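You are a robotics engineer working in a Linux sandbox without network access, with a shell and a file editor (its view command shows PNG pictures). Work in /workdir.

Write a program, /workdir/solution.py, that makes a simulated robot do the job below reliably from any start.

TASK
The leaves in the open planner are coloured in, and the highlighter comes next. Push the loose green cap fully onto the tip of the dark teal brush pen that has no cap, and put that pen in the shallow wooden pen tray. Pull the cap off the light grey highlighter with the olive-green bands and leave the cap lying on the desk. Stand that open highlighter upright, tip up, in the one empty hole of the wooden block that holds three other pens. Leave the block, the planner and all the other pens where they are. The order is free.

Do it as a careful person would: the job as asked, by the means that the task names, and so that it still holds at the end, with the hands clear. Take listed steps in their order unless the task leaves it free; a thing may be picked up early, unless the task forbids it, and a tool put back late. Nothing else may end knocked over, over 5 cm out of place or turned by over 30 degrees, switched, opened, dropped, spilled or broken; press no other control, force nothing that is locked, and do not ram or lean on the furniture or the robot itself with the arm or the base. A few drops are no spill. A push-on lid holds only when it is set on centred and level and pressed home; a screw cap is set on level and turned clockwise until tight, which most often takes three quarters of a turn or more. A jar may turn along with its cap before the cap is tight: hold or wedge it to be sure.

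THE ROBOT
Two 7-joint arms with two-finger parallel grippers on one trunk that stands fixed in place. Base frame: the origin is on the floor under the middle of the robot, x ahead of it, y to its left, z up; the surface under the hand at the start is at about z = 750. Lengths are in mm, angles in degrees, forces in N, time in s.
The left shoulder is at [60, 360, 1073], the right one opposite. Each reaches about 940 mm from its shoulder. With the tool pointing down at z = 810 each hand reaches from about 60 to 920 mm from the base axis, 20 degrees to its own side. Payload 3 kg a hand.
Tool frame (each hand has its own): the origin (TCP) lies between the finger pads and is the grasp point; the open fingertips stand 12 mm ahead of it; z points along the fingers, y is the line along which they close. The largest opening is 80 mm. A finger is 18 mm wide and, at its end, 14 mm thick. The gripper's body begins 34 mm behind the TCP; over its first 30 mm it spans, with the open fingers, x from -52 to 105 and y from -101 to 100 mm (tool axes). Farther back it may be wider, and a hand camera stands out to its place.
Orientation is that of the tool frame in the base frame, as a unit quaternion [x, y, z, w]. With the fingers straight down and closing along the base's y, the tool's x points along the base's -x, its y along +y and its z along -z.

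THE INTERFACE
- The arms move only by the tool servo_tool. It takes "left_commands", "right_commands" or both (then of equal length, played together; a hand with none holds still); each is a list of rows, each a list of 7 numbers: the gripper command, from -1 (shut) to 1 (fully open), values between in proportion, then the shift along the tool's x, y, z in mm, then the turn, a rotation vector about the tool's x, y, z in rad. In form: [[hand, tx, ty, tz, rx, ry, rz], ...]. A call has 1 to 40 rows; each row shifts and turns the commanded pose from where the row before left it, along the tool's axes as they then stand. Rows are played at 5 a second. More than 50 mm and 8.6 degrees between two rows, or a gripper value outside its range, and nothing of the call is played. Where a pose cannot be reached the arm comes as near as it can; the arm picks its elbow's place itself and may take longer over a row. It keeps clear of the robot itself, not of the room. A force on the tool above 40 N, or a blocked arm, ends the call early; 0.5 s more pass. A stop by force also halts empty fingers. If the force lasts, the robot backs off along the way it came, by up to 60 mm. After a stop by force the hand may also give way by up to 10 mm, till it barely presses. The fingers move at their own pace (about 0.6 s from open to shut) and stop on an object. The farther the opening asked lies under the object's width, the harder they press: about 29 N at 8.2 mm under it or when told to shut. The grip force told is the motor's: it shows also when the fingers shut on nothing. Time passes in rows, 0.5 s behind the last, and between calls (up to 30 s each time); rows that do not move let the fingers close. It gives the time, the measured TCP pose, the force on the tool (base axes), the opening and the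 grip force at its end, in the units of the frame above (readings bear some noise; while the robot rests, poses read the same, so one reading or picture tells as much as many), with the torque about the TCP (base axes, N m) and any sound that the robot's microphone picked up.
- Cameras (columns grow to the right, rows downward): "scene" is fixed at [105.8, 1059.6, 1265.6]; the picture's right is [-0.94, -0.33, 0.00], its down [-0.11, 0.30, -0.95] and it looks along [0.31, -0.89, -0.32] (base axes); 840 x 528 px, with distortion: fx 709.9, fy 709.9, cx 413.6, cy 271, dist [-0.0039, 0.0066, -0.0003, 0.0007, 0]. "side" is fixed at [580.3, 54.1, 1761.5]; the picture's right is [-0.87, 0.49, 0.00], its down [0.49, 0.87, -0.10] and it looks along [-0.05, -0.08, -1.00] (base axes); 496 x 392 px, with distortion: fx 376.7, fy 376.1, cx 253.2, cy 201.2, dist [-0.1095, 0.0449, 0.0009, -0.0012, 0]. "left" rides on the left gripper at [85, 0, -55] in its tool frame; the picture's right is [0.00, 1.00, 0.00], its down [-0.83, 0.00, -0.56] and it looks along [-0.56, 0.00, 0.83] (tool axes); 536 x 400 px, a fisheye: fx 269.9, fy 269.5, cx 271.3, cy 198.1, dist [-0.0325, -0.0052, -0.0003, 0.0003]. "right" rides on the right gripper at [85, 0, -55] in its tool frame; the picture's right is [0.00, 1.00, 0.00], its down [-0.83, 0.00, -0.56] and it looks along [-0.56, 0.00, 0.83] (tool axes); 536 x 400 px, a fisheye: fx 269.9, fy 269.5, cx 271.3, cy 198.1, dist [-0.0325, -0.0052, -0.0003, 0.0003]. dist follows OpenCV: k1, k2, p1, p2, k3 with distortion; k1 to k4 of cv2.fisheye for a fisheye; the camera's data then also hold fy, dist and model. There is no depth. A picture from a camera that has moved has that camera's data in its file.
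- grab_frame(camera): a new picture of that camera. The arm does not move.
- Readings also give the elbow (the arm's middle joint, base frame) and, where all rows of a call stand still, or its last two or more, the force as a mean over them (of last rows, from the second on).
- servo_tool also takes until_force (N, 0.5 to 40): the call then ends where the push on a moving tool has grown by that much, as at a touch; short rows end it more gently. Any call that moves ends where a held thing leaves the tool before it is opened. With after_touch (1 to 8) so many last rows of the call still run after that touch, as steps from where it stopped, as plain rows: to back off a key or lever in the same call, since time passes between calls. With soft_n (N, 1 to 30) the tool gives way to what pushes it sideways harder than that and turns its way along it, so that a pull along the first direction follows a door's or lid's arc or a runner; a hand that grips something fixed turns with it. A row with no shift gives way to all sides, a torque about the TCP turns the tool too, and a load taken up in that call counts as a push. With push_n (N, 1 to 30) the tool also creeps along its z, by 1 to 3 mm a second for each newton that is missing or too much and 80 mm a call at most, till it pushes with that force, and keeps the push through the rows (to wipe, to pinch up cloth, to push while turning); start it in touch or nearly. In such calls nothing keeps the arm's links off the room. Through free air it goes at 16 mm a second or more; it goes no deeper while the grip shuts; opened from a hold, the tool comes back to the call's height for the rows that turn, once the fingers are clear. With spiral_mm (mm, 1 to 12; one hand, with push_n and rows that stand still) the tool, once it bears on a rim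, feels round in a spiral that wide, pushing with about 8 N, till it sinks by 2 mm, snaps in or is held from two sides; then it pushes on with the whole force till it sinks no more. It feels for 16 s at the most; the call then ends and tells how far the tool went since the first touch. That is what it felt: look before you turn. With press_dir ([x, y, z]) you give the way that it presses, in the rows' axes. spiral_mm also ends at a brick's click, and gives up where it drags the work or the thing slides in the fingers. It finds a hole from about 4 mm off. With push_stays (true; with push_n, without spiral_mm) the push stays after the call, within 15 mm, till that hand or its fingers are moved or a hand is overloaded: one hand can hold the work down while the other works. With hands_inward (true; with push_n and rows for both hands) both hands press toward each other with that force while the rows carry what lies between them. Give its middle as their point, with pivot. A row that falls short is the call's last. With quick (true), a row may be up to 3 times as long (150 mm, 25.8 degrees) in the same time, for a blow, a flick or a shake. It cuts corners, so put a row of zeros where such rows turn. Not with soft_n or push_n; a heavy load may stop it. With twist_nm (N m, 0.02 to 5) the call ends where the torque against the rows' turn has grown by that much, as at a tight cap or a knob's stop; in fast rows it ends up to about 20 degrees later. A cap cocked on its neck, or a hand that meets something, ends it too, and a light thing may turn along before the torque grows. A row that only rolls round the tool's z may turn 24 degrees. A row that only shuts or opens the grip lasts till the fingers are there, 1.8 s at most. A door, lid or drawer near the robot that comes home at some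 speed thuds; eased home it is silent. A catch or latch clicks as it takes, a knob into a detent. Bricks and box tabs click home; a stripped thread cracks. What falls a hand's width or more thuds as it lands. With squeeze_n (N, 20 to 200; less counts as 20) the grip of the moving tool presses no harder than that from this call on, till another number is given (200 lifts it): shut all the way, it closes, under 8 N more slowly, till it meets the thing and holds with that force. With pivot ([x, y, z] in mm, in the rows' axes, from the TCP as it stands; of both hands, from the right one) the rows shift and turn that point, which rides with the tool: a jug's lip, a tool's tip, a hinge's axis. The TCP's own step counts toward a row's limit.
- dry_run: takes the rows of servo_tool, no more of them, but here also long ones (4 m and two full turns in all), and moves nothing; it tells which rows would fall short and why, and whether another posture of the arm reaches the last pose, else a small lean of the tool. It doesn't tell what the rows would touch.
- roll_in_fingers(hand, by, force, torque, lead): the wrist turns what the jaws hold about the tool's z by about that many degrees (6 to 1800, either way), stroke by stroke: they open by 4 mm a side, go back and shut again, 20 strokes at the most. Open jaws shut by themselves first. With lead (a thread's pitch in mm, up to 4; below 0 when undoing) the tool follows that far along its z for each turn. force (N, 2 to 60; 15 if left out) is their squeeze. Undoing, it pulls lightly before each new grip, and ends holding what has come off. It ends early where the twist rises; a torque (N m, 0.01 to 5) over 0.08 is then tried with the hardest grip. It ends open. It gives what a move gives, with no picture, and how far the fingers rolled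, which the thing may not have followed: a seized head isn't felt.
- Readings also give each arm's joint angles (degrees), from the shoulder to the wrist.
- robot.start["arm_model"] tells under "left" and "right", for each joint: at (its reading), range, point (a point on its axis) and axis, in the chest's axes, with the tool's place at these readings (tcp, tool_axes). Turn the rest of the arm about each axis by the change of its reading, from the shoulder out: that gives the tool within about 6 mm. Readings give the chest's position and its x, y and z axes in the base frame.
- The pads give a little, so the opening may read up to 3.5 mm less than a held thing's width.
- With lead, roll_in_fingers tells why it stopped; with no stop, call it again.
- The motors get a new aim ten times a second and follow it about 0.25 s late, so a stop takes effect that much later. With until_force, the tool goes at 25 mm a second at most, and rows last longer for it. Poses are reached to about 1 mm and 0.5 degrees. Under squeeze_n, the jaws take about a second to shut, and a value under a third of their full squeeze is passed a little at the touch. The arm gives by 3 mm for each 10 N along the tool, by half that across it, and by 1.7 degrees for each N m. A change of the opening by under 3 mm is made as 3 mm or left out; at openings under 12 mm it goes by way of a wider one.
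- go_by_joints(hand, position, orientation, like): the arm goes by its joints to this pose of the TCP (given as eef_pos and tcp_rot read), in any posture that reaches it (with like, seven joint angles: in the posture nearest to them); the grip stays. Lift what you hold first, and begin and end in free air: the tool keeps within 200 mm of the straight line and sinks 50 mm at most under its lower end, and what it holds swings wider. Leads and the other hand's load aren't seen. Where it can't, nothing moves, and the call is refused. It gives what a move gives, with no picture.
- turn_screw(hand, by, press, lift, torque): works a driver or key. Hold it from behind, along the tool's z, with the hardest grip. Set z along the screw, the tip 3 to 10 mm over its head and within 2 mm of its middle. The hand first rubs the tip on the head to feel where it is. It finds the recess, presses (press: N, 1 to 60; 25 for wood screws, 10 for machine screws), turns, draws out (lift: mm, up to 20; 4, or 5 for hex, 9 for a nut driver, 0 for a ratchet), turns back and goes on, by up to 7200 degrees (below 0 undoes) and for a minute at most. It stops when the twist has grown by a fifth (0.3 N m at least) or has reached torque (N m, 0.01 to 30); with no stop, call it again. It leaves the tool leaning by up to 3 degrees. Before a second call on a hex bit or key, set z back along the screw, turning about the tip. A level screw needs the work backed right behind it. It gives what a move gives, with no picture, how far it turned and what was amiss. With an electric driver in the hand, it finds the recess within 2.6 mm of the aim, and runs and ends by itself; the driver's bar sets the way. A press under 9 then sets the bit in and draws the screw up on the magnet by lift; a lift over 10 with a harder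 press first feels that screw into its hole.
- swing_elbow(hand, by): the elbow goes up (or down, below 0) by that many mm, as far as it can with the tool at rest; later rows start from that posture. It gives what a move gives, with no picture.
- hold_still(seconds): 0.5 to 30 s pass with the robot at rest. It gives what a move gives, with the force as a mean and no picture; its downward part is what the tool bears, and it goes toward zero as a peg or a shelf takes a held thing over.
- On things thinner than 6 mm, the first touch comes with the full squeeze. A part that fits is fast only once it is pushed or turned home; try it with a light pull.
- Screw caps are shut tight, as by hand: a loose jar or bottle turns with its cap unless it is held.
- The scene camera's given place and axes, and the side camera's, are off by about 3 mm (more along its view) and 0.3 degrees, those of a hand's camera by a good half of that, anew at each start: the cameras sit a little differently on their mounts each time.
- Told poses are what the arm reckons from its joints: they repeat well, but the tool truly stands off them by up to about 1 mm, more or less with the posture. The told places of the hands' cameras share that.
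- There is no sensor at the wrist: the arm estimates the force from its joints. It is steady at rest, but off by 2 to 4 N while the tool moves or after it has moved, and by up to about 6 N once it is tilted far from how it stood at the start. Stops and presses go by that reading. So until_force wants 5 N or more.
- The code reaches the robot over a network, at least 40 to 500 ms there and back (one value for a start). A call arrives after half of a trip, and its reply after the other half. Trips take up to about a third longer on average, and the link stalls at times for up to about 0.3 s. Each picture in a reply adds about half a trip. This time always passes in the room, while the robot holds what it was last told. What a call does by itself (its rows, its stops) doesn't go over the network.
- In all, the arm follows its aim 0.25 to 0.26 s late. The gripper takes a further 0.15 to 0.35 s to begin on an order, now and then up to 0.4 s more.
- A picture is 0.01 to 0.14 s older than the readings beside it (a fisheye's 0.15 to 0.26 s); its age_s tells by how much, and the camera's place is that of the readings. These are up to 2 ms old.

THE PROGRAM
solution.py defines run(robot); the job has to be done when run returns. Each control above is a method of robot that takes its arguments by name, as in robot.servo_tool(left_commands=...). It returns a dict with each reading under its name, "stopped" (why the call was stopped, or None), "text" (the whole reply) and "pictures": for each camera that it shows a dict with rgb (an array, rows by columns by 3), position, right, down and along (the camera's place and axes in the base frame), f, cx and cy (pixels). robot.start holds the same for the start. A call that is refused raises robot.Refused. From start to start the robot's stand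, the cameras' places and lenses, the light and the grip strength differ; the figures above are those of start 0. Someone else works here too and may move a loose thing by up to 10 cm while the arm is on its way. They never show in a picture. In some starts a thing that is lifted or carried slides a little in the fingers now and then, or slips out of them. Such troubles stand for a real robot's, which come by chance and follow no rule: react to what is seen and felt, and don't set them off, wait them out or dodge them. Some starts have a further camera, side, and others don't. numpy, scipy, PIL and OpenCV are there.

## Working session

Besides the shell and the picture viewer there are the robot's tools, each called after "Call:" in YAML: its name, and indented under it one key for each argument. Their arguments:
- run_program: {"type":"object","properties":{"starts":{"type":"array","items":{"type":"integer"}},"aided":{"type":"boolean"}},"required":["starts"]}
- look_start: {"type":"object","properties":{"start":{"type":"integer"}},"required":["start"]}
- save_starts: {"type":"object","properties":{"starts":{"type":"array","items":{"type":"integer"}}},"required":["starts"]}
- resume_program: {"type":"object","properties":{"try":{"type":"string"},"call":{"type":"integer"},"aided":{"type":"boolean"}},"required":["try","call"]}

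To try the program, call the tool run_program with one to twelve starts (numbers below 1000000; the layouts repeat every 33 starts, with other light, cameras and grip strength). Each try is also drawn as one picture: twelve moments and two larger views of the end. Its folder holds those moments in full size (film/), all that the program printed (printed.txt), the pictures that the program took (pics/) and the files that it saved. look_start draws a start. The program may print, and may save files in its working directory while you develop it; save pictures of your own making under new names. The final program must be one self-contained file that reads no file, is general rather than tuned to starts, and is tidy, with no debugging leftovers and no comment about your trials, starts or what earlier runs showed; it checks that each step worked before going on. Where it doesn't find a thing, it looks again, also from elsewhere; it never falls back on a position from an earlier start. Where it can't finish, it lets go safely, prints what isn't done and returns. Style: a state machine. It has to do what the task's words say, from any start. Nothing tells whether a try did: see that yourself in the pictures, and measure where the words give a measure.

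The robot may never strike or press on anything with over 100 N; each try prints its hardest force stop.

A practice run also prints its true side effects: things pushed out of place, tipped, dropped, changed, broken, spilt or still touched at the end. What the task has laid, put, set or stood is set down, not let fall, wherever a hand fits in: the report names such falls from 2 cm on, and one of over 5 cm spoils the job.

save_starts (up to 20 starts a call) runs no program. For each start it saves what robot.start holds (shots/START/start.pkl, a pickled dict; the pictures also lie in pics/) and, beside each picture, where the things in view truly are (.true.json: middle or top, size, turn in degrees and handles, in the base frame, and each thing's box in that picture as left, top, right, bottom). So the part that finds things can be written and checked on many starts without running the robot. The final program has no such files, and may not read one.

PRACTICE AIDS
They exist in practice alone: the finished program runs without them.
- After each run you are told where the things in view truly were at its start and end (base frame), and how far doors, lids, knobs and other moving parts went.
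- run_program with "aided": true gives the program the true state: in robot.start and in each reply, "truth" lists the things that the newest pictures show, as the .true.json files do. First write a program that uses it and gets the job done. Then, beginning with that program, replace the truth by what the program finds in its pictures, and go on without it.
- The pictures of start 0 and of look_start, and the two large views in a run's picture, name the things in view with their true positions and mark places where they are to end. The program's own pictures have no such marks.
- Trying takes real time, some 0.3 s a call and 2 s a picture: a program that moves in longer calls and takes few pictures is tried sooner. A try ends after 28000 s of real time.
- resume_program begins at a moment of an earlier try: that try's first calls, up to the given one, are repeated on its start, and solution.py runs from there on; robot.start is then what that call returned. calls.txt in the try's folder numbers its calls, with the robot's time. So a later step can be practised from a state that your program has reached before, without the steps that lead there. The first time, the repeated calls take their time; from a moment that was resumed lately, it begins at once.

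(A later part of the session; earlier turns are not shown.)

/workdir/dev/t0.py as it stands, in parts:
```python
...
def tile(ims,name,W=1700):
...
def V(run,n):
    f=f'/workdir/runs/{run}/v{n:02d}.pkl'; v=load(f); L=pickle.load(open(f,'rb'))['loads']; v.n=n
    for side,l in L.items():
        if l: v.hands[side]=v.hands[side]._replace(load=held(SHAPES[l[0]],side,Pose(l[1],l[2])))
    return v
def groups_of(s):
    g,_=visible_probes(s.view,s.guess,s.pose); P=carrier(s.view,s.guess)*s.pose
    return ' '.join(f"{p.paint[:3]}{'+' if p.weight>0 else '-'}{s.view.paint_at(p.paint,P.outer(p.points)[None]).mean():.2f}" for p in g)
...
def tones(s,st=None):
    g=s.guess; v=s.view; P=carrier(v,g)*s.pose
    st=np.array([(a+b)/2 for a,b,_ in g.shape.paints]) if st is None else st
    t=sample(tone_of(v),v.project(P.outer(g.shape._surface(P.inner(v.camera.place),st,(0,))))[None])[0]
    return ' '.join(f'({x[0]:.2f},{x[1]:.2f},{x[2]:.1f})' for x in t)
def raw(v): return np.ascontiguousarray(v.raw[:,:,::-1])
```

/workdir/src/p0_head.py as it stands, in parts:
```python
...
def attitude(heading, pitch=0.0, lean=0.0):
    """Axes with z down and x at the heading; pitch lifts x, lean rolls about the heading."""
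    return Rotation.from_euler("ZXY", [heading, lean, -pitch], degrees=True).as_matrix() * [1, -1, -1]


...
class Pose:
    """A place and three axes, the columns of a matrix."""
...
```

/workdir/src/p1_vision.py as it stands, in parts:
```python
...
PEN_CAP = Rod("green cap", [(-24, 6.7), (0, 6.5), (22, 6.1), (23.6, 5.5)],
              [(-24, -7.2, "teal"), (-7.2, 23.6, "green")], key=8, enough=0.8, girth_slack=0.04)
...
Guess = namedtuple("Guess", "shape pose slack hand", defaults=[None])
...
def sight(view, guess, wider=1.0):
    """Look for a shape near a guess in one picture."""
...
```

```bash
cd /workdir; cut -c1-200 runs/014_start9/printed.txt | grep -v '^ *$'
```

```text
  0.0 c0 SURVEY brush pen
    scan v01l brush pen         0.71/1.0 [ 487.1 -147.1  759.7] az-179 el-3 err[-330.9  -43.1   -7.3]
    scan v02r brush pen         0.79/1.0 [ 482.3 -147.3  743.8] az-180 el-4 err[-335.7  -43.3  -23.2]
    scan v02r brush pen         0.73/1.0 [ 819.4 -102.   762.3] az89 el-1 err[ 1.4  2.  -4.7]
    scan v03l brush pen         0.91/1.0 [ 819.7 -105.4  765.3] az98 el8 err[ 1.7 -1.4 -1.7]
    scan v03l brush pen         0.83/1.0 [ 820.7 -109.9  764.1] az-82 el-7 err[ 2.7 -5.9 -2.9]
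    scan v04r brush pen         0.92/1.0 [ 819.8 -102.6  763. ] az94 el1 err[ 1.8  1.4 -4. ]
    scan v04r brush pen         0.77/1.0 [ 821.5 -114.2  761.2] az-88 el1 err[  3.5 -10.2  -5.8]
    scan v03l green cap         0.97/1.0 [723.1  46.5 759.5] az61 el0 err[ 3.1 -1.5 -7.5]
    scan v04r green cap         0.93/1.0 [722.3  48.1 762. ] az61 el-1 err[ 2.3  0.1 -5. ]
    scan v01l highlighter       0.93/1.0 [468.1 100.  753.1] az180 el1 err[ 0.1 -0.  -2.9]
    scan v01l highlighter       0.68/1.0 [424.6  99.8 752.4] az1 el1 err[-43.4  -0.2  -3.6]
    scan v02r highlighter       0.84/1.0 [469.4  93.1 759.6] az177 el-4 err[ 1.4 -6.9  3.6]
    scan v01l pen tray          0.81/1.0 [ 499.9 -149.7  748.7] az-0 el-0
    scan v02r pen tray          0.84/1.0 [ 501.5 -152.3  745.8] az180 el-0
    scan v02r pen tray          0.84/1.0 [ 501.5 -152.3  745.8] az-0 el0
    scan v01l wooden block      0.92/1.0 [571.  217.2 749.5] az90 el-0
    scan v01l wooden block      0.79/1.0 [571.4 217.5 749.6] az-91 el-0
    scan v02r wooden block      0.74/1.0 [559.9 133.7 749.7] az75 el-0
    scan v03l wooden block      0.95/0.8 [572.  218.5 749.5] az89 el-0
    scan v03l wooden block      0.83/0.9 [571.9 218.5 749.9] az-89 el0
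  6.3 c6 FETCH brush pen
    scan v05r brush pen         0.94/1.0 [ 816.3 -104.4  754. ] az98 el1 err[ -1.7  -0.4 -13. ]
    scan v05r brush pen         0.71/1.0 [ 474.4 -146.7  760.2] az-178 el-4 err[-343.6  -42.7   -6.8]
    see  v05r brush pen         0.95/1.0 [ 816.3 -104.8  755. ] az98 el2 err[ -1.7  -0.8 -12. ]
       DRY right hand would fall short: row 3, 4 (row 3: the arm is stretched; short by 8.0 mm and 0.0 degrees; no clear posture reaches the last pose from here; it does with the tool turned by [24.0,
    see  v06r brush pen         0.90/1.0 [ 817.3 -109.5  759.1] az98 el7 err[-0.7 -5.5 -7.9]
    see  v07r brush pen         0.83/1.0 [ 817.3 -108.   760.6] az98 el7 err[-0.7 -4.  -6.4]
     58.0 c17 touch right True at [811.7 -76.4 779.1] off [-1.  -1.2  9.6]
     59.8 c18 jaws right 0 9.1 30.4
    see  v08r brush pen*        0.94/0.6 [-31.8  -1.7   9.2] az-0 el-2 err[-1.9 -2.2 -1.5]
    fuse brush pen [-32.5  -0.4   8. ] az-0 el-0  err[-0.5 -2.9 -0.3]
 61.7 c20 FETCH green cap
    scan v09l green cap         0.98/1.0 [719.7  46.4 762.8] az61 el0 err[-0.3 -1.6 -4.2]
    see  v09l green cap         0.98/1.0 [719.8  46.4 763.2] az61 el0 err[-0.2 -1.6 -3.8]
    see  v10l green cap         0.97/1.0 [719.5  45.7 765.8] az61 el2 err[-0.5 -2.3 -1.2]
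    see  v11l green cap         0.96/1.0 [719.5  45.6 766. ] az60 el3 err[-0.5 -2.4 -1. ]
     85.9 c30 touch left True at [722.   49.3 775.2] off [ 0.1 -0.5  6.4]
     88.0 c31 jaws left 0 11.9 31.0
    see  v12l green cap*        0.96/0.2 [-3.   1.1  7.6] az-0 el-1 err[ 0.2 -0.9  0.7]
    fuse green cap [-3.3  0.2  6.5] az-0 el-1  err[-0.8 -0.9  1.7]
 89.9 c33 MATE
    spot 0.0 [ 639. -130.  750.] az180 el0
       heard: thud
        89.9 c34 STOP stopped in row 17 (left hand): the held thing left the tool; the commanded pose is now the measured one [[0.1, -0.2, 0.5], [1.9, 2.6, 0.6]]
Trouble while trying to set the green cap on the brush pen: the left hand has lost its load
 95.0 c34 RECOVER
     96.9 c35 jaws left 13 12.9 0.0
103.7 c37 FETCH green cap
    scan v13l green cap         0.97/1.0 [738.2 150.9 761.4] az13 el2 err[ 5.2 -1.1 -7.6]
    see  v13l green cap         0.09/1.0 [663.7 170.9 765.9] az153 el-1 err[-69.3  18.9  -3.1]
    see  v14l green cap         0.76/1.0 [733.1 151.3 769.9] az12 el4 err[ 0.1 -0.7  0.9]
    see  v15l green cap         0.63/1.0 [732.4 151.1 769.1] az12 el3 err[-0.6 -0.9  0.1]
Trouble while trying to set the green cap on the brush pen: the green cap does not show under the hand
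119.3 c44 RECOVER
129.8 c46 FETCH green cap
    scan v16l green cap         0.99/1.0 [731.8 151.  764.1] az12 el0 err[-1.2 -1.  -4.9]
    see  v16l green cap         0.99/1.0 [732.5 151.2 768. ] az12 el3 err[-0.5 -0.8 -1. ]
    see  v17l green cap         0.93/1.0 [732.1 150.9 768.4] az12 el3 err[-0.9 -1.1 -0.6]
    see  v18l green cap         0.60/1.0 [732.5 151.  769.3] az12 el3 err[-0.5 -1.   0.3]
Trouble while trying to set the green cap on the brush pen: the green cap does not show under the hand
146.3 c53 RECOVER
156.8 c55 FETCH green cap
    scan v19l green cap         0.99/1.0 [731.6 151.  763.4] az12 el0 err[-1.4 -1.  -5.6]
    see  v19l green cap         0.99/1.0 [732.2 151.1 766.3] az12 el2 err[-0.8 -0.9 -2.7]
    see  v20l green cap         0.89/1.0 [731.8 150.9 768.1] az12 el2 err[-1.2 -1.1 -0.9]
    see  v21l green cap         0.60/1.0 [731.7 150.7 768.3] az12 el2 err[-1.3 -1.3 -0.7]
Trouble while trying to set the green cap on the brush pen: the green cap does not show under the hand
172.9 c62 RECOVER
    183.3 c64 MOVE ERR left [ 570.  342. 1020.] [ 1.5  1.9 -0.7] 0.4 [-0.4, -2.6, 2.1, 129.7, 0.6, 53.0, 91.3]
183.3 c64 FETCH green cap
    scan v22l green cap         0.99/1.0 [731.7 151.4 764.4] az12 el1 err[-1.3 -0.6 -4.6]
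    see  v22l green cap         0.99/1.0 [732.3 151.5 767.5] az12 el2 err[-0.7 -0.5 -1.5]
    see  v23l green cap         0.85/1.0 [732.3 151.1 769.1] az12 el3 err[-0.7 -0.9  0.1]
    see  v24l green cap         0.62/1.0 [736.  151.8 771. ] az12 el-1 err[ 3.  -0.2  2. ]
Trouble while trying to set the green cap on the brush pen: the green cap does not show under the hand
199.1 c71 RECOVER
209.5 c73 FETCH green cap
    scan v25l green cap         0.99/1.0 [731.5 151.2 764. ] az12 el-0 err[-1.5 -0.8 -5. ]
    see  v25l green cap         0.99/1.0 [732.2 151.3 767.3] az12 el2 err[-0.8 -0.7 -1.7]
    see  v26l green cap         0.87/1.0 [732.5 151.1 769. ] az12 el3 err[-0.5 -0.9 -0. ]
    see  v27l green cap         0.62/1.0 [732.2 151.  768.9] az12 el3 err[-0.8 -1.  -0.1]
Trouble while trying to set the green cap on the brush pen: the green cap does not show under the hand
225.4 c80 RECOVER
235.8 c82 FETCH green cap
    scan v28l green cap         0.99/1.0 [731.5 151.  763.2] az12 el0 err[-1.5 -1.  -5.8]
    see  v28l green cap         0.99/1.0 [732.2 151.2 766.3] az12 el2 err[-0.8 -0.8 -2.7]
    see  v29l green cap         0.89/1.0 [732.2 151.1 768.7] az12 el2 err[-0.8 -0.9 -0.3]
    see  v30l green cap         0.59/1.0 [732.3 151.1 768.9] az12 el3 err[-0.7 -0.9 -0.1]
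Trouble while trying to set the green cap on the brush pen: the green cap does not show under the hand
251.7 c89 RECOVER
262.1 c91 FETCH green cap
    scan v31l green cap         0.99/1.0 [731.1 151.3 762.1] az12 el0 err[-1.9 -0.7 -6.9]
    see  v31l green cap         0.99/1.0 [731.8 151.5 765.3] az12 el2 err[-1.2 -0.5 -3.7]
    see  v32l green cap         0.86/1.0 [731.7 151.  767.8] az12 el3 err[-1.3 -1.  -1.2]
    see  v33l green cap         0.59/1.0 [732.  150.9 768.4] az12 el2 err[-1.  -1.1 -0.6]
Trouble while trying to set the green cap on the brush pen: the green cap does not show under the hand
277.7 c98 RECOVER
288.2 c100 PUT_DOWN right
    spot 0.0 [ 639. -130.  750.] az180 el0
    see  v35r brush pen*        0.96/0.6 [-32.   -1.8  10.4] az0 el-2 err[ 3.  -1.9 -0.6]
    fuse brush pen [-32.4  -0.7   8.2] az0 el-1  err[ 3.8 -0.7  1.4]
    spot 178.2 [ 648. -130.  750.] az100 el0
    306.5 c106 touch right True at [ 653.4 -162.1  764. ] off [ 0.4 -0.1  9.1]
    308.4 c107 jaws right 22 22.0 0.1
    scan v36r brush pen         0.87/1.0 [ 649.5 -129.3  752.3] az-80 el2 err[ 1.5  3.7 -2.7]
    scan v36r brush pen         0.70/1.0 [ 476.9 -144.   756.6] az179 el-6 err[-171.1  -11.     1.6]
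    see  v36r brush pen         0.86/1.0 [ 649.6 -129.7  750.9] az-80 el1 err[ 1.6  3.3 -4.1]
312.6 c110 FETCH highlighter
    scan v37l highlighter       0.94/1.0 [468.8 100.4 753.7] az-180 el2 err[ 0.8  0.4 -2.3]
    scan v37l highlighter       0.69/1.0 [424.6 100.2 759.3] az0 el-2 err[-43.4   0.2   3.3]
    see  v37l highlighter       0.94/1.0 [468.8 100.4 753.4] az-180 el1 err[ 0.8  0.4 -2.6]
    see  v38l highlighter       0.93/1.0 [469.6 100.9 755.4] az180 el0 err[ 1.6  0.9 -0.6]
    see  v39l highlighter       0.92/1.0 [469.9 100.8 755.4] az180 el0 err[ 1.9  0.8 -0.6]
    341.1 c120 touch left True at [451.7 101.  762.2] off [-0.2  0.1  3.2]
    343.5 c121 jaws left 0 10.1 31.2
    see  v40l highlighter*      0.93/0.5 [-18.    1.    7.2] az0 el-0 err[1.7 1.2 0.1]
    fuse highlighter [-18.    0.2   6.8] az0 el-0  err[1.7 0.4 0.5]
345.3 c123 UNCAP
    spot 0.0 [ 681. -103.  750.] az180 el0
    357.2 c125 MOVE ERR left [681.3 -96.2 876.1] [ 1.1  0.9 -2.3] 0.5 [13.9, 56.7, 13.3, 83.4, 100.0, 67.6, 37.1]
    see  v41l highlighter*      0.88/0.5 [-19.5   1.2   7.3] az0 el-1 err[-0.8 -0.4 -1.6]
    see  v42r highlighter*      0.78/0.8 [-20.7   2.5   3.2] az-0 el-0 err[-2.1  3.7 -2.7]
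    fuse highlighter [-19.7   0.7   6. ] az0 el-0  err[-0.3  0.9 -1.8]
    365.9 c130 jaws right 0 12.2 30.8
       heard: pop
    see  v43l highlighter*      0.58/0.4 [-33.6   1.1   5.9] az-0 el-2 err[ -0.9   1.1 -15.6]
    see  v43l open highlighter* 0.83/0.5 [-19.4   1.2   7.1] az0 el-0 err[-0.8 -0.3 -1.5]
370.9 c133 LAY_CAP
    spot 0.0 [ 681. -103.  750.] az180 el0
    see  v45r highlighter's cap* 0.90/0.3 [-2.8 -0.7  7.5] az0 el-1 err[ 2.3 -0.9 -2.8]
    fuse highlighter's cap [-1.7 -0.1  6.3] az0 el-2  err[ 1.4 -0.4 -1.4]
    spot 36.0 [ 681. -103.  750.] az100 el0
    398.1 c141 touch right True at [ 680.7 -104.6  762.7] off [-0.5  0.3  8.7]
    400.0 c142 jaws right 25 25.2 0.1
    scan v46r highlighter's cap 0.94/1.0 [ 680.4 -103.1  756.1] az-79 el0 err[1.4 1.9 1.1]
    scan v46r highlighter's cap 0.86/1.0 [ 680.6 -103.4  757.4] az102 el-0 err[1.6 1.6 2.4]
    see  v46r highlighter's cap 0.91/1.0 [ 680.9 -102.1  753.4] az-76 el0 err[ 1.9  2.9 -1.6]
404.2 c145 STAND
    scan v47r wooden block      0.95/1.0 [573.  216.9 749. ] az90 el-0
    scan v47r wooden block      0.83/1.0 [573.3 217.1 749.4] az-91 el0
    see  v47r wooden block      0.95/1.0 [573.  216.9 749. ] az90 el-0
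    see  v49r wooden block      0.95/1.0 [573.9 217.3 748.7] az90 el-0
    see  v48l open highlighter* 0.84/0.5 [-18.    1.2   4.6] az-0 el1 err[-0.8  2.5  2.2]
    see  v49r open highlighter* 0.81/0.7 [-20.   -3.4   7.2] az0 el0 err[ 3.8 -0.1  0.2]
    fuse wooden block [572.4 219.  749. ] az90 el-0 
    fuse open highlighter [-19.    0.4   6.5] az0 el0  err[-0.   0.5  1.2]
    see  v51r wooden block      0.95/0.9 [574.1 217.3 748.8] az90 el-0
    see  v50l open highlighter* 0.82/0.4 [-19.7   1.2   5.8] az0 el-1 err[-1.   1.   0.8]
    see  v51r open highlighter* 0.79/0.7 [-20.6  -2.3   7.7] az0 el0 err[ 2.5 -0.9 -0.1]
    fuse wooden block [571.8 218.7 749. ] az90 el-0 
    fuse open highlighter [-20.1   0.4   6.5] az0 el-0  err[-0.2  0.2  0.4]
    425.5 c156 touch left False at [571.7 264.7 883.8] off [-0.4  0.3  0.3]
    433.0 c157 touch left True at [571.8 264.7 836.7] off [-0.3  0.4  6.2]
    434.9 c158 jaws left 23 23.1 0.1
    see  v52r open highlighter  0.74/1.0 [574.6 256.6 816.7] az16 el90 err[ 2.6 -0.4  0.7]
436.8 c160 WITHDRAW
Not done: set the green cap on the brush pen
Not done: push the green cap home
Not done: lay the brush pen in the tray
END 444.8 c162 {'mate': 8, 'uncap': 1} ['lay_cap', 'stand', 'uncap', 'withdraw']
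```

```bash
cd /workdir && cut -c1-200 runs/014_start17/printed.txt | grep -v '^ *$'
```

```text
  0.0 c0 SURVEY brush pen
    scan v02r brush pen         0.84/1.0 [ 775.1 -149.8  758.7] az89 el-1 err[ 7.1  4.2 -8.3]
    scan v02r brush pen         0.76/1.0 [ 426.7 -195.9  748.7] az-179 el-7 err[-341.3  -41.9  -18.3]
    scan v03l brush pen         0.87/1.0 [ 774.3 -171.5  754. ] az98 el7 err[  6.3 -17.5 -13. ]
    scan v03l brush pen         0.82/1.0 [ 774.2 -174.8  755.1] az-82 el-6 err[  6.2 -20.8 -11.9]
    scan v04r brush pen         0.91/1.0 [ 769.2 -149.2  762.9] az95 el0 err[ 1.2  4.8 -4.1]
    scan v04r brush pen         0.76/1.0 [ 771.5 -161.4  759.9] az-86 el1 err[ 3.5 -7.4 -7.1]
    scan v03l green cap         0.96/1.0 [670.   -6.7 760.9] az60 el-1
    scan v04r green cap         0.96/1.0 [669.6   3.8 761.4] az61 el1
    scan v01l highlighter       0.90/1.0 [417.2  47.7 756.6] az-180 el-0 err[-0.8 -2.3  0.6]
    scan v01l highlighter       0.63/1.0 [374.   48.4 758.1] az1 el0 err[-44.   -1.6   2.1]
    scan v02r highlighter       0.84/1.0 [416.   53.7 757. ] az177 el-4 err[-2.   3.7  1. ]
    scan v02r highlighter       0.63/1.0 [382.5  53.2 758.2] az-3 el3 err[-35.5   3.2   2.2]
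    scan v02r pen tray          0.85/1.0 [ 449.5 -198.6  750.7] az-180 el0
    scan v02r pen tray          0.85/1.0 [ 449.5 -198.6  750.7] az0 el-0
    scan v01l wooden block      0.87/1.0 [520.2 166.4 749.9] az91 el-0
    scan v01l wooden block      0.74/1.0 [518.3 244.4 750.7] az-88 el-0
    scan v02r wooden block      0.87/0.9 [518.8 170.2 750.2] az-90 el0
    scan v02r wooden block      0.73/1.0 [514.3  92.9 749.8] az83 el0
  7.1 c6 FETCH brush pen
    scan v05r brush pen         0.94/1.0 [ 768.7 -152.5  758.8] az98 el2 err[ 0.7  1.5 -8.2]
    see  v05r brush pen         0.94/1.0 [ 768.8 -152.7  759.8] az98 el3 err[ 0.8  1.3 -7.2]
    see  v06r brush pen         0.86/1.0 [ 769.2 -156.3  762.6] az98 el6 err[ 1.2 -2.3 -4.4]
    see  v07r brush pen         0.78/1.0 [ 769.1 -155.3  764.5] az98 el6 err[ 1.1 -1.3 -2.5]
     62.6 c16 touch right True at [ 765.2 -122.7  777.3] off [ 0.8 -0.4  5.1]
     64.7 c17 jaws right 0 9.2 44.1
    see  v08r brush pen*        0.92/0.5 [-31.5   1.3   5.8] az-0 el-3 err[0.7 0.5 1.4]
    fuse brush pen [-32.3   0.3   6.5] az-0 el-2  err[-0.1 -0.4  0.7]
 66.8 c19 FETCH green cap
    scan v09l green cap         0.97/1.0 [669.4  -0.5 766.3] az61 el-0 err[-0.6  0.5 -0.7]
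    see  v09l green cap         0.97/1.0 [669.4  -0.4 766.3] az61 el-1 err[-0.6  0.6 -0.7]
    see  v10l green cap         0.98/1.0 [668.9  -1.5 767. ] az61 el2 err[-1.1 -0.5 -0. ]
    see  v11l green cap         0.97/1.0 [669.4  -1.1 768.1] az61 el2 err[-0.6 -0.1  1.1]
     94.2 c29 touch left True at [672.    3.1 775.8] off [ 0.2 -0.   4.9]
     96.1 c30 jaws left 0 11.7 44.2
    see  v12l green cap*        0.94/0.2 [-3.7 -0.7  5.9] az0 el-1 err[0.2 1.3 1.7]
    fuse green cap [-4.2 -0.1  5.9] az0 el-1  err[0.4 0.5 1.7]
 98.2 c32 MATE
    spot 0.0 [ 630. -130.  750.] az180 el0
    see  v13r brush pen*        0.97/0.5 [-32.1   1.2   6.4] az0 el-4 err[ 1.4 -2.2  0.5]
    fuse brush pen [-32.2   0.5   6.3] az0 el-4  err[ 0.7 -2.4  0.5]
    116.6 c37 touch right True at [ 629.6 -133.1  872.4] off [0.1 0.8 8.9]
    see  v14l green cap*        0.86/0.1 [-4.  -0.8  6.5] az0 el-2 err[0.9 0.9 2.5]
    see  v14l brush pen*        0.88/0.1 [-31.7   0.9   4.3] az0 el-3 err[ 0.4 -4.4  0.5]
    see  v14l brush pen*        0.85/0.3 [-31.9   0.7   6.4] az0 el15 err[ 0.3 -2.3  0.1]
    see  v15r green cap*        0.99/0.5 [-6.  -1.1  7.4] az0 el-2 err[1.2 0.  0.4]
    see  v15r brush pen*        0.93/0.5 [-31.9   1.2   7. ] az0 el-5 err[ 0.8 -1.7  0. ]
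    fuse green cap [-5.6 -0.4  7. ] az0 el-1  err[0.5 0.5 0.9]
    fuse brush pen [-31.7   0.5   6.3] az0 el-4  err[ 0.1 -2.4  0.3]
    see  v16l green cap*        0.91/0.2 [-3.7 -0.8  6.1] az0 el-0 err[0.5 0.7 2.7]
    see  v16l brush pen*        0.94/0.1 [-31.2   0.6   6.8] az0 el-2 err[ 0.2 -1.9  0.8]
    see  v16l brush pen*        0.95/0.1 [-27.    0.7   6. ] az-0 el-0 err[ 0.3 -2.3  5. ]
    see  v17r green cap*        0.98/0.6 [-4.7 -1.2  8. ] az0 el-3 err[ 1.  -1.1  0.7]
    see  v17r brush pen*        0.94/0.5 [-32.    1.2   6.9] az0 el-5 err[ 0.7 -1.8 -0. ]
    fuse green cap [-5.5 -0.5  6.9] az0 el0  err[ 0.3 -0.1 -0. ]
    fuse brush pen [-32.2   0.4   6.4] az0 el-4  err[-0.  -2.4 -0.2]
    133.5 c46 touch left False at [ 629.5 -122.4  951.2] off [-0.3 -0.4 -0.3]
    137.8 c47 touch left True at [ 629.6 -121.9  929.7] off [ 0.   0.2 13.2]
    139.7 c48 jaws left 25 24.6 0.0
141.6 c49 PRESS
    143.7 c50 jaws left 0 0.0 34.4
    149.3 c52 touch left True at [ 630.3 -129.6  949.7] off [ 0.  -0.8  7.2]
       heard: snap
    152.9 c53 touch left True at [ 630.2 -129.9  948.7] off [-0.1 -0.3 27. ]
    see  v18r capped brush pen* 0.87/0.5 [-30.8   1.3   8. ] az0 el-5 err[ 0.8 -0.7  1.2]
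    see  v18r brush pen*        0.60/0.5 [-18.2   0.7   2.7] az-1 el-6 err[ 0.2 -5.1 14.2]
159.5 c56 STOW
    scan v19r pen tray          0.85/1.0 [ 449.1 -198.4  750.9] az0 el-0
    scan v19r pen tray          0.85/1.0 [ 449.1 -198.4  750.9] az-180 el0
    see  v19r pen tray          0.85/1.0 [ 449.1 -198.4  750.9] az-180 el0
    see  v20r pen tray          0.84/0.7 [ 449.2 -198.6  750.9] az-180 el0
    see  v20r capped brush pen* 0.88/0.4 [-31.5   1.3   8.4] az0 el-5 err[-0.6  1.2  0.3]
    fuse pen tray [ 449.  -199.4  750.9] az-180 el0 
    fuse capped brush pen [-31.5   0.6   7.2] az0 el-5  err[-0.6  0.6  1.4]
    183.1 c62 touch right True at [ 421.9 -272.2  767.8] off [-0.1 -0.1  8.5]
    185.0 c63 jaws right 22 22.1 0.1
    scan v21r capped brush pen  0.92/1.0 [ 454.1 -270.4  765.9] az-180 el-4 err[-0.9  1.6  4.9]
    see  v21r capped brush pen  0.92/1.0 [ 454.4 -270.4  766.5] az-180 el-3 err[-0.6  1.6  5.5]
189.8 c66 FETCH highlighter
    scan v22l highlighter       0.93/1.0 [416.9  48.2 756.7] az180 el1 err[-1.1 -1.8  0.7]
    scan v22l highlighter       0.67/1.0 [381.8  48.3 760.7] az-0 el-3 err[-36.2  -1.7   4.7]
    see  v22l highlighter       0.93/1.0 [416.9  48.4 756.5] az180 el1 err[-1.1 -1.6  0.5]
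    see  v23l highlighter       0.90/1.0 [417.1  48.9 757.2] az180 el0 err[-0.9 -1.1  1.2]
    see  v24l highlighter       0.82/1.0 [417.1  49.  756.9] az-180 el0 err[-0.9 -1.   0.9]
    222.4 c76 touch left True at [399.3  49.  762.6] off [0.2 0.  2.1]
    224.3 c77 jaws left 0 9.9 43.6
    see  v25l highlighter*      0.92/0.5 [-18.2  -0.7   5.8] az0 el-0 err[-0.6 -1.2  1.3]
    fuse highlighter [-18.2  -0.2   6.2] az-0 el-0  err[-0.6 -0.6  0.9]
226.4 c79 UNCAP
    spot 0.0 [ 630. -130.  750.] az180 el0
    see  v26l highlighter*      0.85/0.5 [-19.4  -0.6   6.6] az-0 el-1 err[0.3 0.3 2.2]
    see  v27r highlighter*      0.73/0.7 [-21.3  -0.9   7.6] az-0 el-1 err[ 0.6 -0.7  0.3]
    fuse highlighter [-20.2  -0.4   6.7] az-0 el-0  err[0.1 0.1 1.5]
    249.2 c86 jaws right 0 12.2 43.7
       heard: pop
    see  v28l highlighter*      0.48/0.6 [-24.7  -0.5   9.1] az-0 el2 err[ 0.2 -2.1 -3. ]
    see  v28l open highlighter* 0.68/0.4 [-20.1  -0.5   7.7] az-0 el-3 err[ 0.2 -0.7  1.6]
254.6 c89 LAY_CAP
    spot 0.0 [ 630. -130.  750.] az180 el0
    see  v30r highlighter's cap* 0.88/0.3 [-1.7  2.3  3.5] az0 el-1 err[0.8 2.1 1. ]
    fuse highlighter's cap [-1.7  0.5  4.2] az0 el-1  err[0.6 0.3 0.3]
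    spot 36.0 [ 630. -130.  750.] az180 el0
    281.4 c97 touch right True at [ 628.2 -130.7  762.2] off [-0.  -0.2 10.3]
    283.3 c98 jaws right 25 25.3 0.2
    scan v31r highlighter's cap 0.89/1.0 [ 630.2 -126.   757.6] az-177 el1 err[-0.8  1.   2.6]
    scan v31r highlighter's cap 0.88/1.0 [ 629.2 -125.4  761.3] az-0 el-1 err[-1.8  1.6  6.3]
    see  v31r highlighter's cap 0.88/1.0 [ 629.9 -126.1  758.6] az-177 el2 err[-1.1  0.9  3.6]
288.0 c101 STAND
    scan v32r wooden block      0.94/1.0 [519.  168.3 749.7] az90 el-0
    scan v32r wooden block      0.81/1.0 [519.1 168.1 749.9] az-90 el0
    see  v32r wooden block      0.94/1.0 [519.1 168.3 749.6] az90 el-0
    see  v34r wooden block      0.96/1.0 [519.3 168.4 749.6] az90 el-0
    see  v33l open highlighter* 0.86/0.4 [-17.   -1.    9.4] az0 el-4 err[ 0.9 -1.7  4.2]
    see  v34r open highlighter* 0.77/0.7 [-20.7  -0.8   6. ] az-0 el-0 err[0.8 1.8 0.5]
    fuse wooden block [520.3 167.8 749.6] az90 el-0 
    fuse open highlighter [-19.8  -0.3   7.3] az0 el-0  err[0.3 0.4 1.4]
    see  v36r wooden block      0.95/0.9 [519.5 168.4 749.5] az90 el-0
    see  v35l open highlighter* 0.72/0.4 [-20.2  -0.8   7.4] az0 el-2 err[1.1 0.  1.1]
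    see  v36r open highlighter* 0.76/0.7 [-21.4  -0.    6.1] az-0 el-0 err[ 0.3  1.4 -0.1]
    fuse wooden block [521.  167.8 749.6] az90 el-0 
    fuse open highlighter [-19.7  -0.3   7.3] az0 el-0  err[0.5 0.2 1.5]
    314.1 c112 touch left False at [521.2 213.9 884.7] off [ 0.4 -0.2  0.9]
    321.7 c113 touch left True at [521.4 214.1 837.2] off [0.6 0.1 6.4]
    323.8 c114 jaws left 23 22.8 0.2
    see  v37r open highlighter  0.42/1.0 [522.7 208.4 815.1] az-118 el90 err[ 1.7  2.4 -0.9]
Trouble while trying to stand the highlighter in the block: the highlighter does not show in the hole
326.1 c116 RECOVER
335.4 c118 SURVEY open highlighter
Trouble while trying to stand the highlighter in the block: the open highlighter is nowhere to be seen
355.7 c130 RECOVER
379.9 c132 SURVEY open highlighter
Trouble while trying to stand the highlighter in the block: the open highlighter is nowhere to be seen
398.1 c144 RECOVER
419.7 c146 SURVEY open highlighter
Trouble while trying to stand the highlighter in the block: the open highlighter is nowhere to be seen
428.4 c152 RECOVER
444.1 c154 SURVEY open highlighter
Trouble while trying to stand the highlighter in the block: the open highlighter is nowhere to be seen
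461.7 c166 RECOVER
481.5 c168 SURVEY open highlighter
Trouble while trying to stand the highlighter in the block: the open highlighter is nowhere to be seen
500.3 c180 RECOVER
518.6 c182 SURVEY open highlighter
Trouble while trying to stand the highlighter in the block: the open highlighter is nowhere to be seen
527.4 c188 RECOVER
543.1 c190 SURVEY open highlighter
Trouble while trying to stand the highlighter in the block: the open highlighter is nowhere to be seen
560.7 c202 RECOVER
580.5 c204 WITHDRAW
Not done: stand the highlighter in the block
END 580.5 c204 {'stand': 8} ['lay_cap', 'mate', 'press', 'stow', 'uncap', 'withdraw']
```

```bash
cd /workdir && cut -c1-260 runs/014_start7/printed.txt | grep -v '^ *$'
```

```text
  0.0 c0 SURVEY brush pen
    scan v02r brush pen         0.91/1.0 [ 772.6 -151.2  761.5] az91 el-0 err[ 4.6  2.8 -5.5]
    scan v02r brush pen         0.77/1.0 [ 427.3 -196.1  749.8] az-180 el-9 err[-340.7  -42.1  -17.2]
    scan v03l brush pen         0.85/1.0 [ 772.5 -165.   755.1] az98 el7 err[  4.5 -11.  -11.9]
    scan v03l brush pen         0.82/1.0 [ 774.1 -172.2  752.5] az-82 el-6 err[  6.1 -18.2 -14.5]
    scan v04r brush pen         0.97/1.0 [ 770.1 -149.9  761.2] az95 el0 err[ 2.1  4.1 -5.8]
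    scan v04r brush pen         0.77/1.0 [ 771.6 -161.5  760. ] az-86 el1 err[ 3.6 -7.5 -7. ]
    scan v03l green cap         0.97/1.0 [669.6  -2.5 762.3] az61 el-0
    scan v04r green cap         0.97/1.0 [670.7   2.3 760.8] az60 el2
    scan v01l highlighter       0.92/1.0 [416.1  49.9 754.2] az-179 el-1 err[-1.9 -0.1 -1.8]
    scan v01l highlighter       0.63/1.0 [373.3  51.  757. ] az1 el0 err[-44.7   1.    1. ]
    scan v02r highlighter       0.89/1.0 [418.   50.7 756.2] az176 el-5 err[0.  0.7 0.2]
    scan v01l pen tray          0.81/0.7 [ 449.8 -199.4  748.4] az0 el0
    scan v02r pen tray          0.85/1.0 [ 450.2 -199.3  749.2] az180 el-0
    scan v02r pen tray          0.85/1.0 [ 450.2 -199.3  749.2] az-0 el0
    scan v01l wooden block      0.88/1.0 [518.3 167.8 749.5] az90 el-0
    scan v01l wooden block      0.73/1.0 [514.4 193.8 750. ] az-84 el-0
    scan v02r wooden block      0.88/0.9 [519.6 166.2 750.1] az-90 el-0
    scan v02r wooden block      0.78/0.9 [519.3 165.6 750.3] az89 el0
  5.4 c6 FETCH brush pen
    scan v05r brush pen         0.98/1.0 [ 768.7 -152.4  758.6] az98 el3 err[ 0.7  1.6 -8.4]
    scan v05r brush pen         0.93/0.8 [ 430.4 -194.   763.9] az-177 el-6 err[-337.6  -40.    -3.1]
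    see  v05r brush pen         0.98/1.0 [ 768.7 -152.5  758.7] az98 el3 err[ 0.7  1.5 -8.3]
    see  v06r brush pen         0.91/1.0 [ 769.7 -155.6  762.2] az98 el7 err[ 1.7 -1.6 -4.8]
    see  v07r brush pen         0.82/1.0 [ 769.7 -154.3  765. ] az98 el7 err[ 1.7 -0.3 -2. ]
     56.8 c16 touch right True at [ 765.7 -121.9  777.7] off [ 0.8 -0.4  4.5]
     59.0 c17 jaws right 0 9.1 26.9
    see  v08r brush pen*        0.94/0.5 [-32.    1.    7.4] az0 el-2 err[ 1.5  1.3 -0.9]
    fuse brush pen [-32.5   0.2   6.9] az0 el-1  err[ 0.8  0.7 -0.4]
 60.8 c19 FETCH green cap
    scan v09l green cap         0.97/1.0 [670.3  -1.2 763.2] az61 el-0 err[ 0.3  0.8 -3.8]
    see  v09l green cap         0.97/1.0 [670.4  -1.  764. ] az61 el1 err[ 0.4  1.  -3. ]
    see  v10l green cap         0.98/1.0 [670.7  -1.5 764.6] az61 el2 err[ 0.7  0.5 -2.4]
    see  v11l green cap         0.98/1.0 [671.1  -1.3 765.9] az61 el3 err[ 1.1  0.7 -1.1]
     83.2 c29 touch left True at [673.4   2.9 775.3] off [-0.1 -0.1  6.6]
     84.8 c30 jaws left 0 11.8 27.1
    see  v12l green cap*        0.94/0.2 [-3.4  1.1  8. ] az-0 el-0 err[ 2.   2.1 -0.6]
    fuse green cap [-3.4  0.2  6.6] az-0 el-1  err[1.3 2.5 0.9]
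 86.6 c32 MATE
    spot 0.0 [ 630. -130.  750.] az180 el0
    see  v13r brush pen*        0.99/0.5 [-32.8   1.2   6.9] az0 el-0 err[1.4 0.9 0.4]
    fuse brush pen [-32.6   0.4   7. ] az0 el-1  err[0.6 1.  0.5]
    103.0 c37 touch right True at [ 630.1 -136.7  872.3] off [ 0.7 -0.   8.6]
    see  v14l green cap*        0.89/0.2 [-3.8  0.9  8.1] az0 el0 err[-1.2  0.   2.1]
    see  v14l brush pen*        0.83/0.1 [-33.   -1.4   5.4] az0 el0 err[-1.  -0.5 -0.7]
    see  v14l brush pen*        0.85/0.3 [-27.5  -1.1   6. ] az1 el16 err[-0.8  0.   4.7]
    see  v15r green cap*        0.99/0.6 [-5.7 -1.7  6. ] az-0 el0 err[1.4 1.2 0.2]
    see  v15r brush pen*        0.98/0.5 [-32.5   1.2   7.2] az0 el-1 err[ 1.5  1.3 -0.2]
    fuse green cap [-4.6 -0.3  7.4] az0 el0  err[-0.  -0.3  1.2]
    fuse brush pen [-31.9  -0.    7. ] az0 el-1  err[0.3 1.  0.3]
    see  v16l green cap*        0.97/0.3 [-3.   1.   8.1] az-0 el1 err[-0.5  0.   2.8]
    see  v16l brush pen*        0.94/0.1 [-31.   -1.3   6.9] az0 el-1 err[-1.   0.9  1.2]
    see  v16l brush pen*        0.81/0.1 [-35.1  -1.1   7.1] az0 el7 err[-0.7  1.2 -2.9]
    see  v17r green cap*        0.98/0.6 [-5.1 -1.6  7.1] az0 el-5 err[2.1 1.1 0.6]
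    see  v17r brush pen*        0.98/0.5 [-32.6   1.1   7.2] az0 el-1 err[ 1.5  1.3 -0.3]
    fuse green cap [-4.5 -0.3  7.4] az0 el-0  err[0.8 0.7 1.3]
    fuse brush pen [-31.9  -0.1   7. ] az0 el-1  err[0.3 1.1 0.3]
    116.3 c46 touch left False at [ 629.2 -124.   950.9] off [-0.6 -0.5 -0.2]
    121.4 c47 touch left True at [ 629.8 -123.6  922. ] off [-0.1 -0.5  5.9]
    123.2 c48 jaws left 25 25.1 0.0
124.7 c49 PRESS
    126.5 c50 jaws left 0 0.0 21.0
    131.5 c52 touch left True at [ 630.7 -130.2  948.6] off [ 0.5 -0.3  5.7]
       heard: snap
    134.6 c53 touch left True at [ 630.5 -130.   947.2] off [-0.2  0.2 26.6]
    see  v18r capped brush pen* 0.90/0.5 [-32.2   1.2   7.8] az0 el-1 err[1.6 1.6 0.1]
    see  v18r brush pen*        0.58/0.5 [-36.3   1.    5.2] az-0 el-5 err[ 1.4 -1.  -4. ]
140.8 c56 STOW
    scan v19r pen tray          0.83/1.0 [ 450.4 -199.7  748.9] az0 el0
    scan v19r pen tray          0.83/1.0 [ 450.4 -199.7  748.9] az-180 el-0
    see  v19r pen tray          0.83/1.0 [ 450.4 -199.7  748.9] az-180 el-0
    see  v20r pen tray          0.86/0.7 [ 450.4 -199.3  748.3] az180 el-0
    see  v20r capped brush pen* 0.91/0.5 [-32.4   1.2   9.2] az0 el-2 err[-0.3  1.5 -2.9]
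    fuse pen tray [ 450.4 -200.1  748.9] az-180 el-0 
    fuse capped brush pen [-32.6   0.3   7.6] az0 el-1  err[-0.1  0.6 -1.2]
    161.8 c62 touch right True at [ 423.1 -271.6  767.3] off [0.4 0.9 7.6]
       161.8 c63 STOP stopped in row 1 (right hand): the force on the tool passed its limit at 40 N (the readings are from after the stop); the commanded pose is now the measured one [[2.2, 0.0, 1.2]]
    162.8 c63 jaws right 22 22.4 0.1
    scan v21r capped brush pen  0.92/1.0 [ 455.7 -270.5  764.4] az-180 el-4 err[-0.3  0.5  3.4]
    see  v21r capped brush pen  0.92/1.0 [ 455.8 -270.5  764.5] az-180 el-4 err[-0.2  0.5  3.5]
166.7 c66 FETCH highlighter
    scan v22l highlighter       0.93/1.0 [416.4  49.9 753.9] az-180 el1 err[-1.6 -0.1 -2.1]
    scan v22l highlighter       0.65/1.0 [372.1  49.8 758.4] az-0 el-2 err[-45.9  -0.2   2.4]
    see  v22l highlighter       0.93/1.0 [416.5  49.9 753.4] az180 el0 err[-1.5 -0.1 -2.6]
    see  v23l highlighter       0.91/1.0 [415.9  50.8 754.6] az180 el0 err[-2.1  0.8 -1.4]
    see  v24l highlighter       0.88/1.0 [416.4  50.8 754.4] az180 el-0 err[-1.6  0.8 -1.6]
    194.9 c76 touch left True at [398.6  51.  762.3] off [0.2 0.2 4.4]
    197.1 c77 jaws left 0 9.9 27.0
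    see  v25l highlighter*      0.92/0.5 [-17.9   1.    7.8] az-0 el0 err[-1.5  1.6 -0.8]
    fuse highlighter [-17.8   0.2   7.2] az-0 el-0  err[-1.6  0.8 -0.2]
198.8 c79 UNCAP
    spot 0.0 [ 630. -130.  750.] az180 el0
    see  v26l highlighter*      0.84/0.5 [-16.    1.    6.7] az-0 el-1 err[-1.4  0.2  2.7]
    see  v27r highlighter*      0.71/0.8 [-18.7  -1.    5.6] az-0 el-1 err[ 0.6  1.3 -0.1]
    fuse highlighter [-17.1   0.2   6.7] az-0 el-0  err[-0.5  0.1  1.5]
    219.9 c86 jaws right 0 12.5 27.1
       heard: pop
    see  v28l highlighter*      0.52/0.6 [-24.2   0.6  10.9] az-0 el3 err[-0.9 -3.9 -5.6]
    see  v28l open highlighter* 0.78/0.5 [-17.1   1.1   7.4] az-0 el-0 err[-1.5 -0.4  1.6]
224.6 c89 LAY_CAP
    spot 0.0 [ 630. -130.  750.] az180 el0
    see  v30r highlighter's cap* 0.90/0.3 [-0.7  2.3  4.7] az0 el-2 err[-0.   3.2  0.2]
    fuse highlighter's cap [-0.8  0.5  4.7] az0 el-1  err[0.  1.4 0.1]
    spot 36.0 [ 630. -130.  750.] az180 el0
    248.3 c97 touch right True at [ 629.4 -131.   762.8] off [ 0.3 -0.5 10.4]
    250.1 c98 jaws right 26 25.5 0.0
    scan v31r highlighter's cap 0.96/1.0 [ 631.7 -133.1  758.1] az-180 el1 err[-1.3  0.9  3.1]
    scan v31r highlighter's cap 0.88/1.0 [ 631.7 -133.1  758.4] az0 el-1 err[-1.3  0.9  3.4]
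    see  v31r highlighter's cap 0.96/1.0 [ 631.8 -133.1  757.8] az180 el1 err[-1.2  0.9  2.8]
254.1 c101 STAND
    scan v32r wooden block      0.95/1.0 [519.6 167.7 749.2] az90 el-0
    scan v32r wooden block      0.82/1.0 [520.2 167.9 749.3] az-91 el0
    see  v32r wooden block      0.95/1.0 [519.9 167.8 748.9] az90 el-0
    see  v34r wooden block      0.96/1.0 [520.3 168.  748.9] az90 el-0
    see  v33l open highlighter* 0.88/0.4 [-15.7   0.9  11.3] az0 el-5 err[-1.  -4.6  3.5]
    see  v34r open highlighter* 0.80/0.7 [-19.4  -1.8   5.5] az-0 el-1 err[ 1.7  1.3 -0.2]
    fuse wooden block [520.8 167.1 748.9] az90 el-0 
    fuse open highlighter [-17.8   0.3   7.6] az0 el-1  err[-0.4 -0.9  1.5]
    see  v36r wooden block      0.95/0.9 [520.3 168.1 748.8] az90 el-0
    see  v35l open highlighter* 0.79/0.5 [-20.    1.2   9.1] az-0 el0 err[-1.7 -1.7 -0.9]
    see  v36r open highlighter* 0.83/0.7 [-19.2  -1.    5.9] az-0 el-1 err[ 0.5  1.5 -0. ]
    fuse wooden block [520.6 168.  748.9] az90 el-0 
    fuse open highlighter [-17.9   0.2   6.7] az-0 el-1  err[-0.7  0.7  1.2]
    275.1 c112 touch left False at [520.6 213.2 881.9] off [-0.3 -0.4  0.6]
    282.5 c113 touch left True at [521.6 213.4 835.1] off [ 0.7 -0.2  6.8]
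    284.1 c114 jaws left 23 23.2 0.0
    see  v37r open highlighter  0.55/1.0 [523.6 208.2 820.1] az52 el89 err[1.6 1.2 4.1]
285.9 c116 WITHDRAW
END 294.0 c118 {} ['lay_cap', 'mate', 'press', 'stand', 'stow', 'uncap', 'withdraw']
```

```bash
cd /workdir && cat > dev/t16.py <<'E'
exec(open('/workdir/dev/t0.py').read())
ims=[raw(V('014_start9',n)) for n in (13,14,15)]+[raw(V('014_start17',n)) for n in (20,21,37)]+[raw(V('014_start7',n)) for n in (20,21,37)]
tile(ims,'a')
v=V('014_start9',15); s=sight(v,Guess(PEN_CAP,Pose((732.5,151.2,769),attitude(12,3)),(4,3,8,0,4,3))); print(s.score,groups_of(s),tones(s))
v=V('014_start9',14); s=sight(v,Guess(PEN_CAP,Pose((732.5,151.2,769),attitude(12,3)),(4,3,8,0,4,3))); print(s.score,groups_of(s),tones(s))
v=V('014_start9',13); s=sight(v,Guess(PEN_CAP,Pose((732.5,151.2,769),attitude(12,3)),(4,3,8,0,4,3))); print(s.score,groups_of(s),tones(s))
E
python3 dev/t16.py; grep -n -i -B1 -A1 "40 N" runs/014_start7/calls.txt | cut -c1-300 | head
```

```text
0.6281467882323818 tea+0.16 tea-0.00 gre+0.68 gre-0.00 tea-0.00 gre-0.00 edg+0.97 thi-0.00 thi-0.00 (-0.12,-0.05,-0.2) (-0.07,0.10,-0.0)
0.7613526972335763 tea+0.56 tea-0.00 gre+0.73 gre-0.00 tea-0.00 gre-0.00 edg+0.97 thi-0.00 thi-0.00 (-0.14,-0.06,-0.2) (-0.06,0.10,0.1)
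0.9670981858150801 tea+1.00 tea-0.00 gre+0.94 gre-0.00 tea-0.00 gre-0.00 edg+0.97 thi-0.00 thi-0.00 (-0.39,-0.06,-0.5) (-0.10,0.37,-0.3)
```

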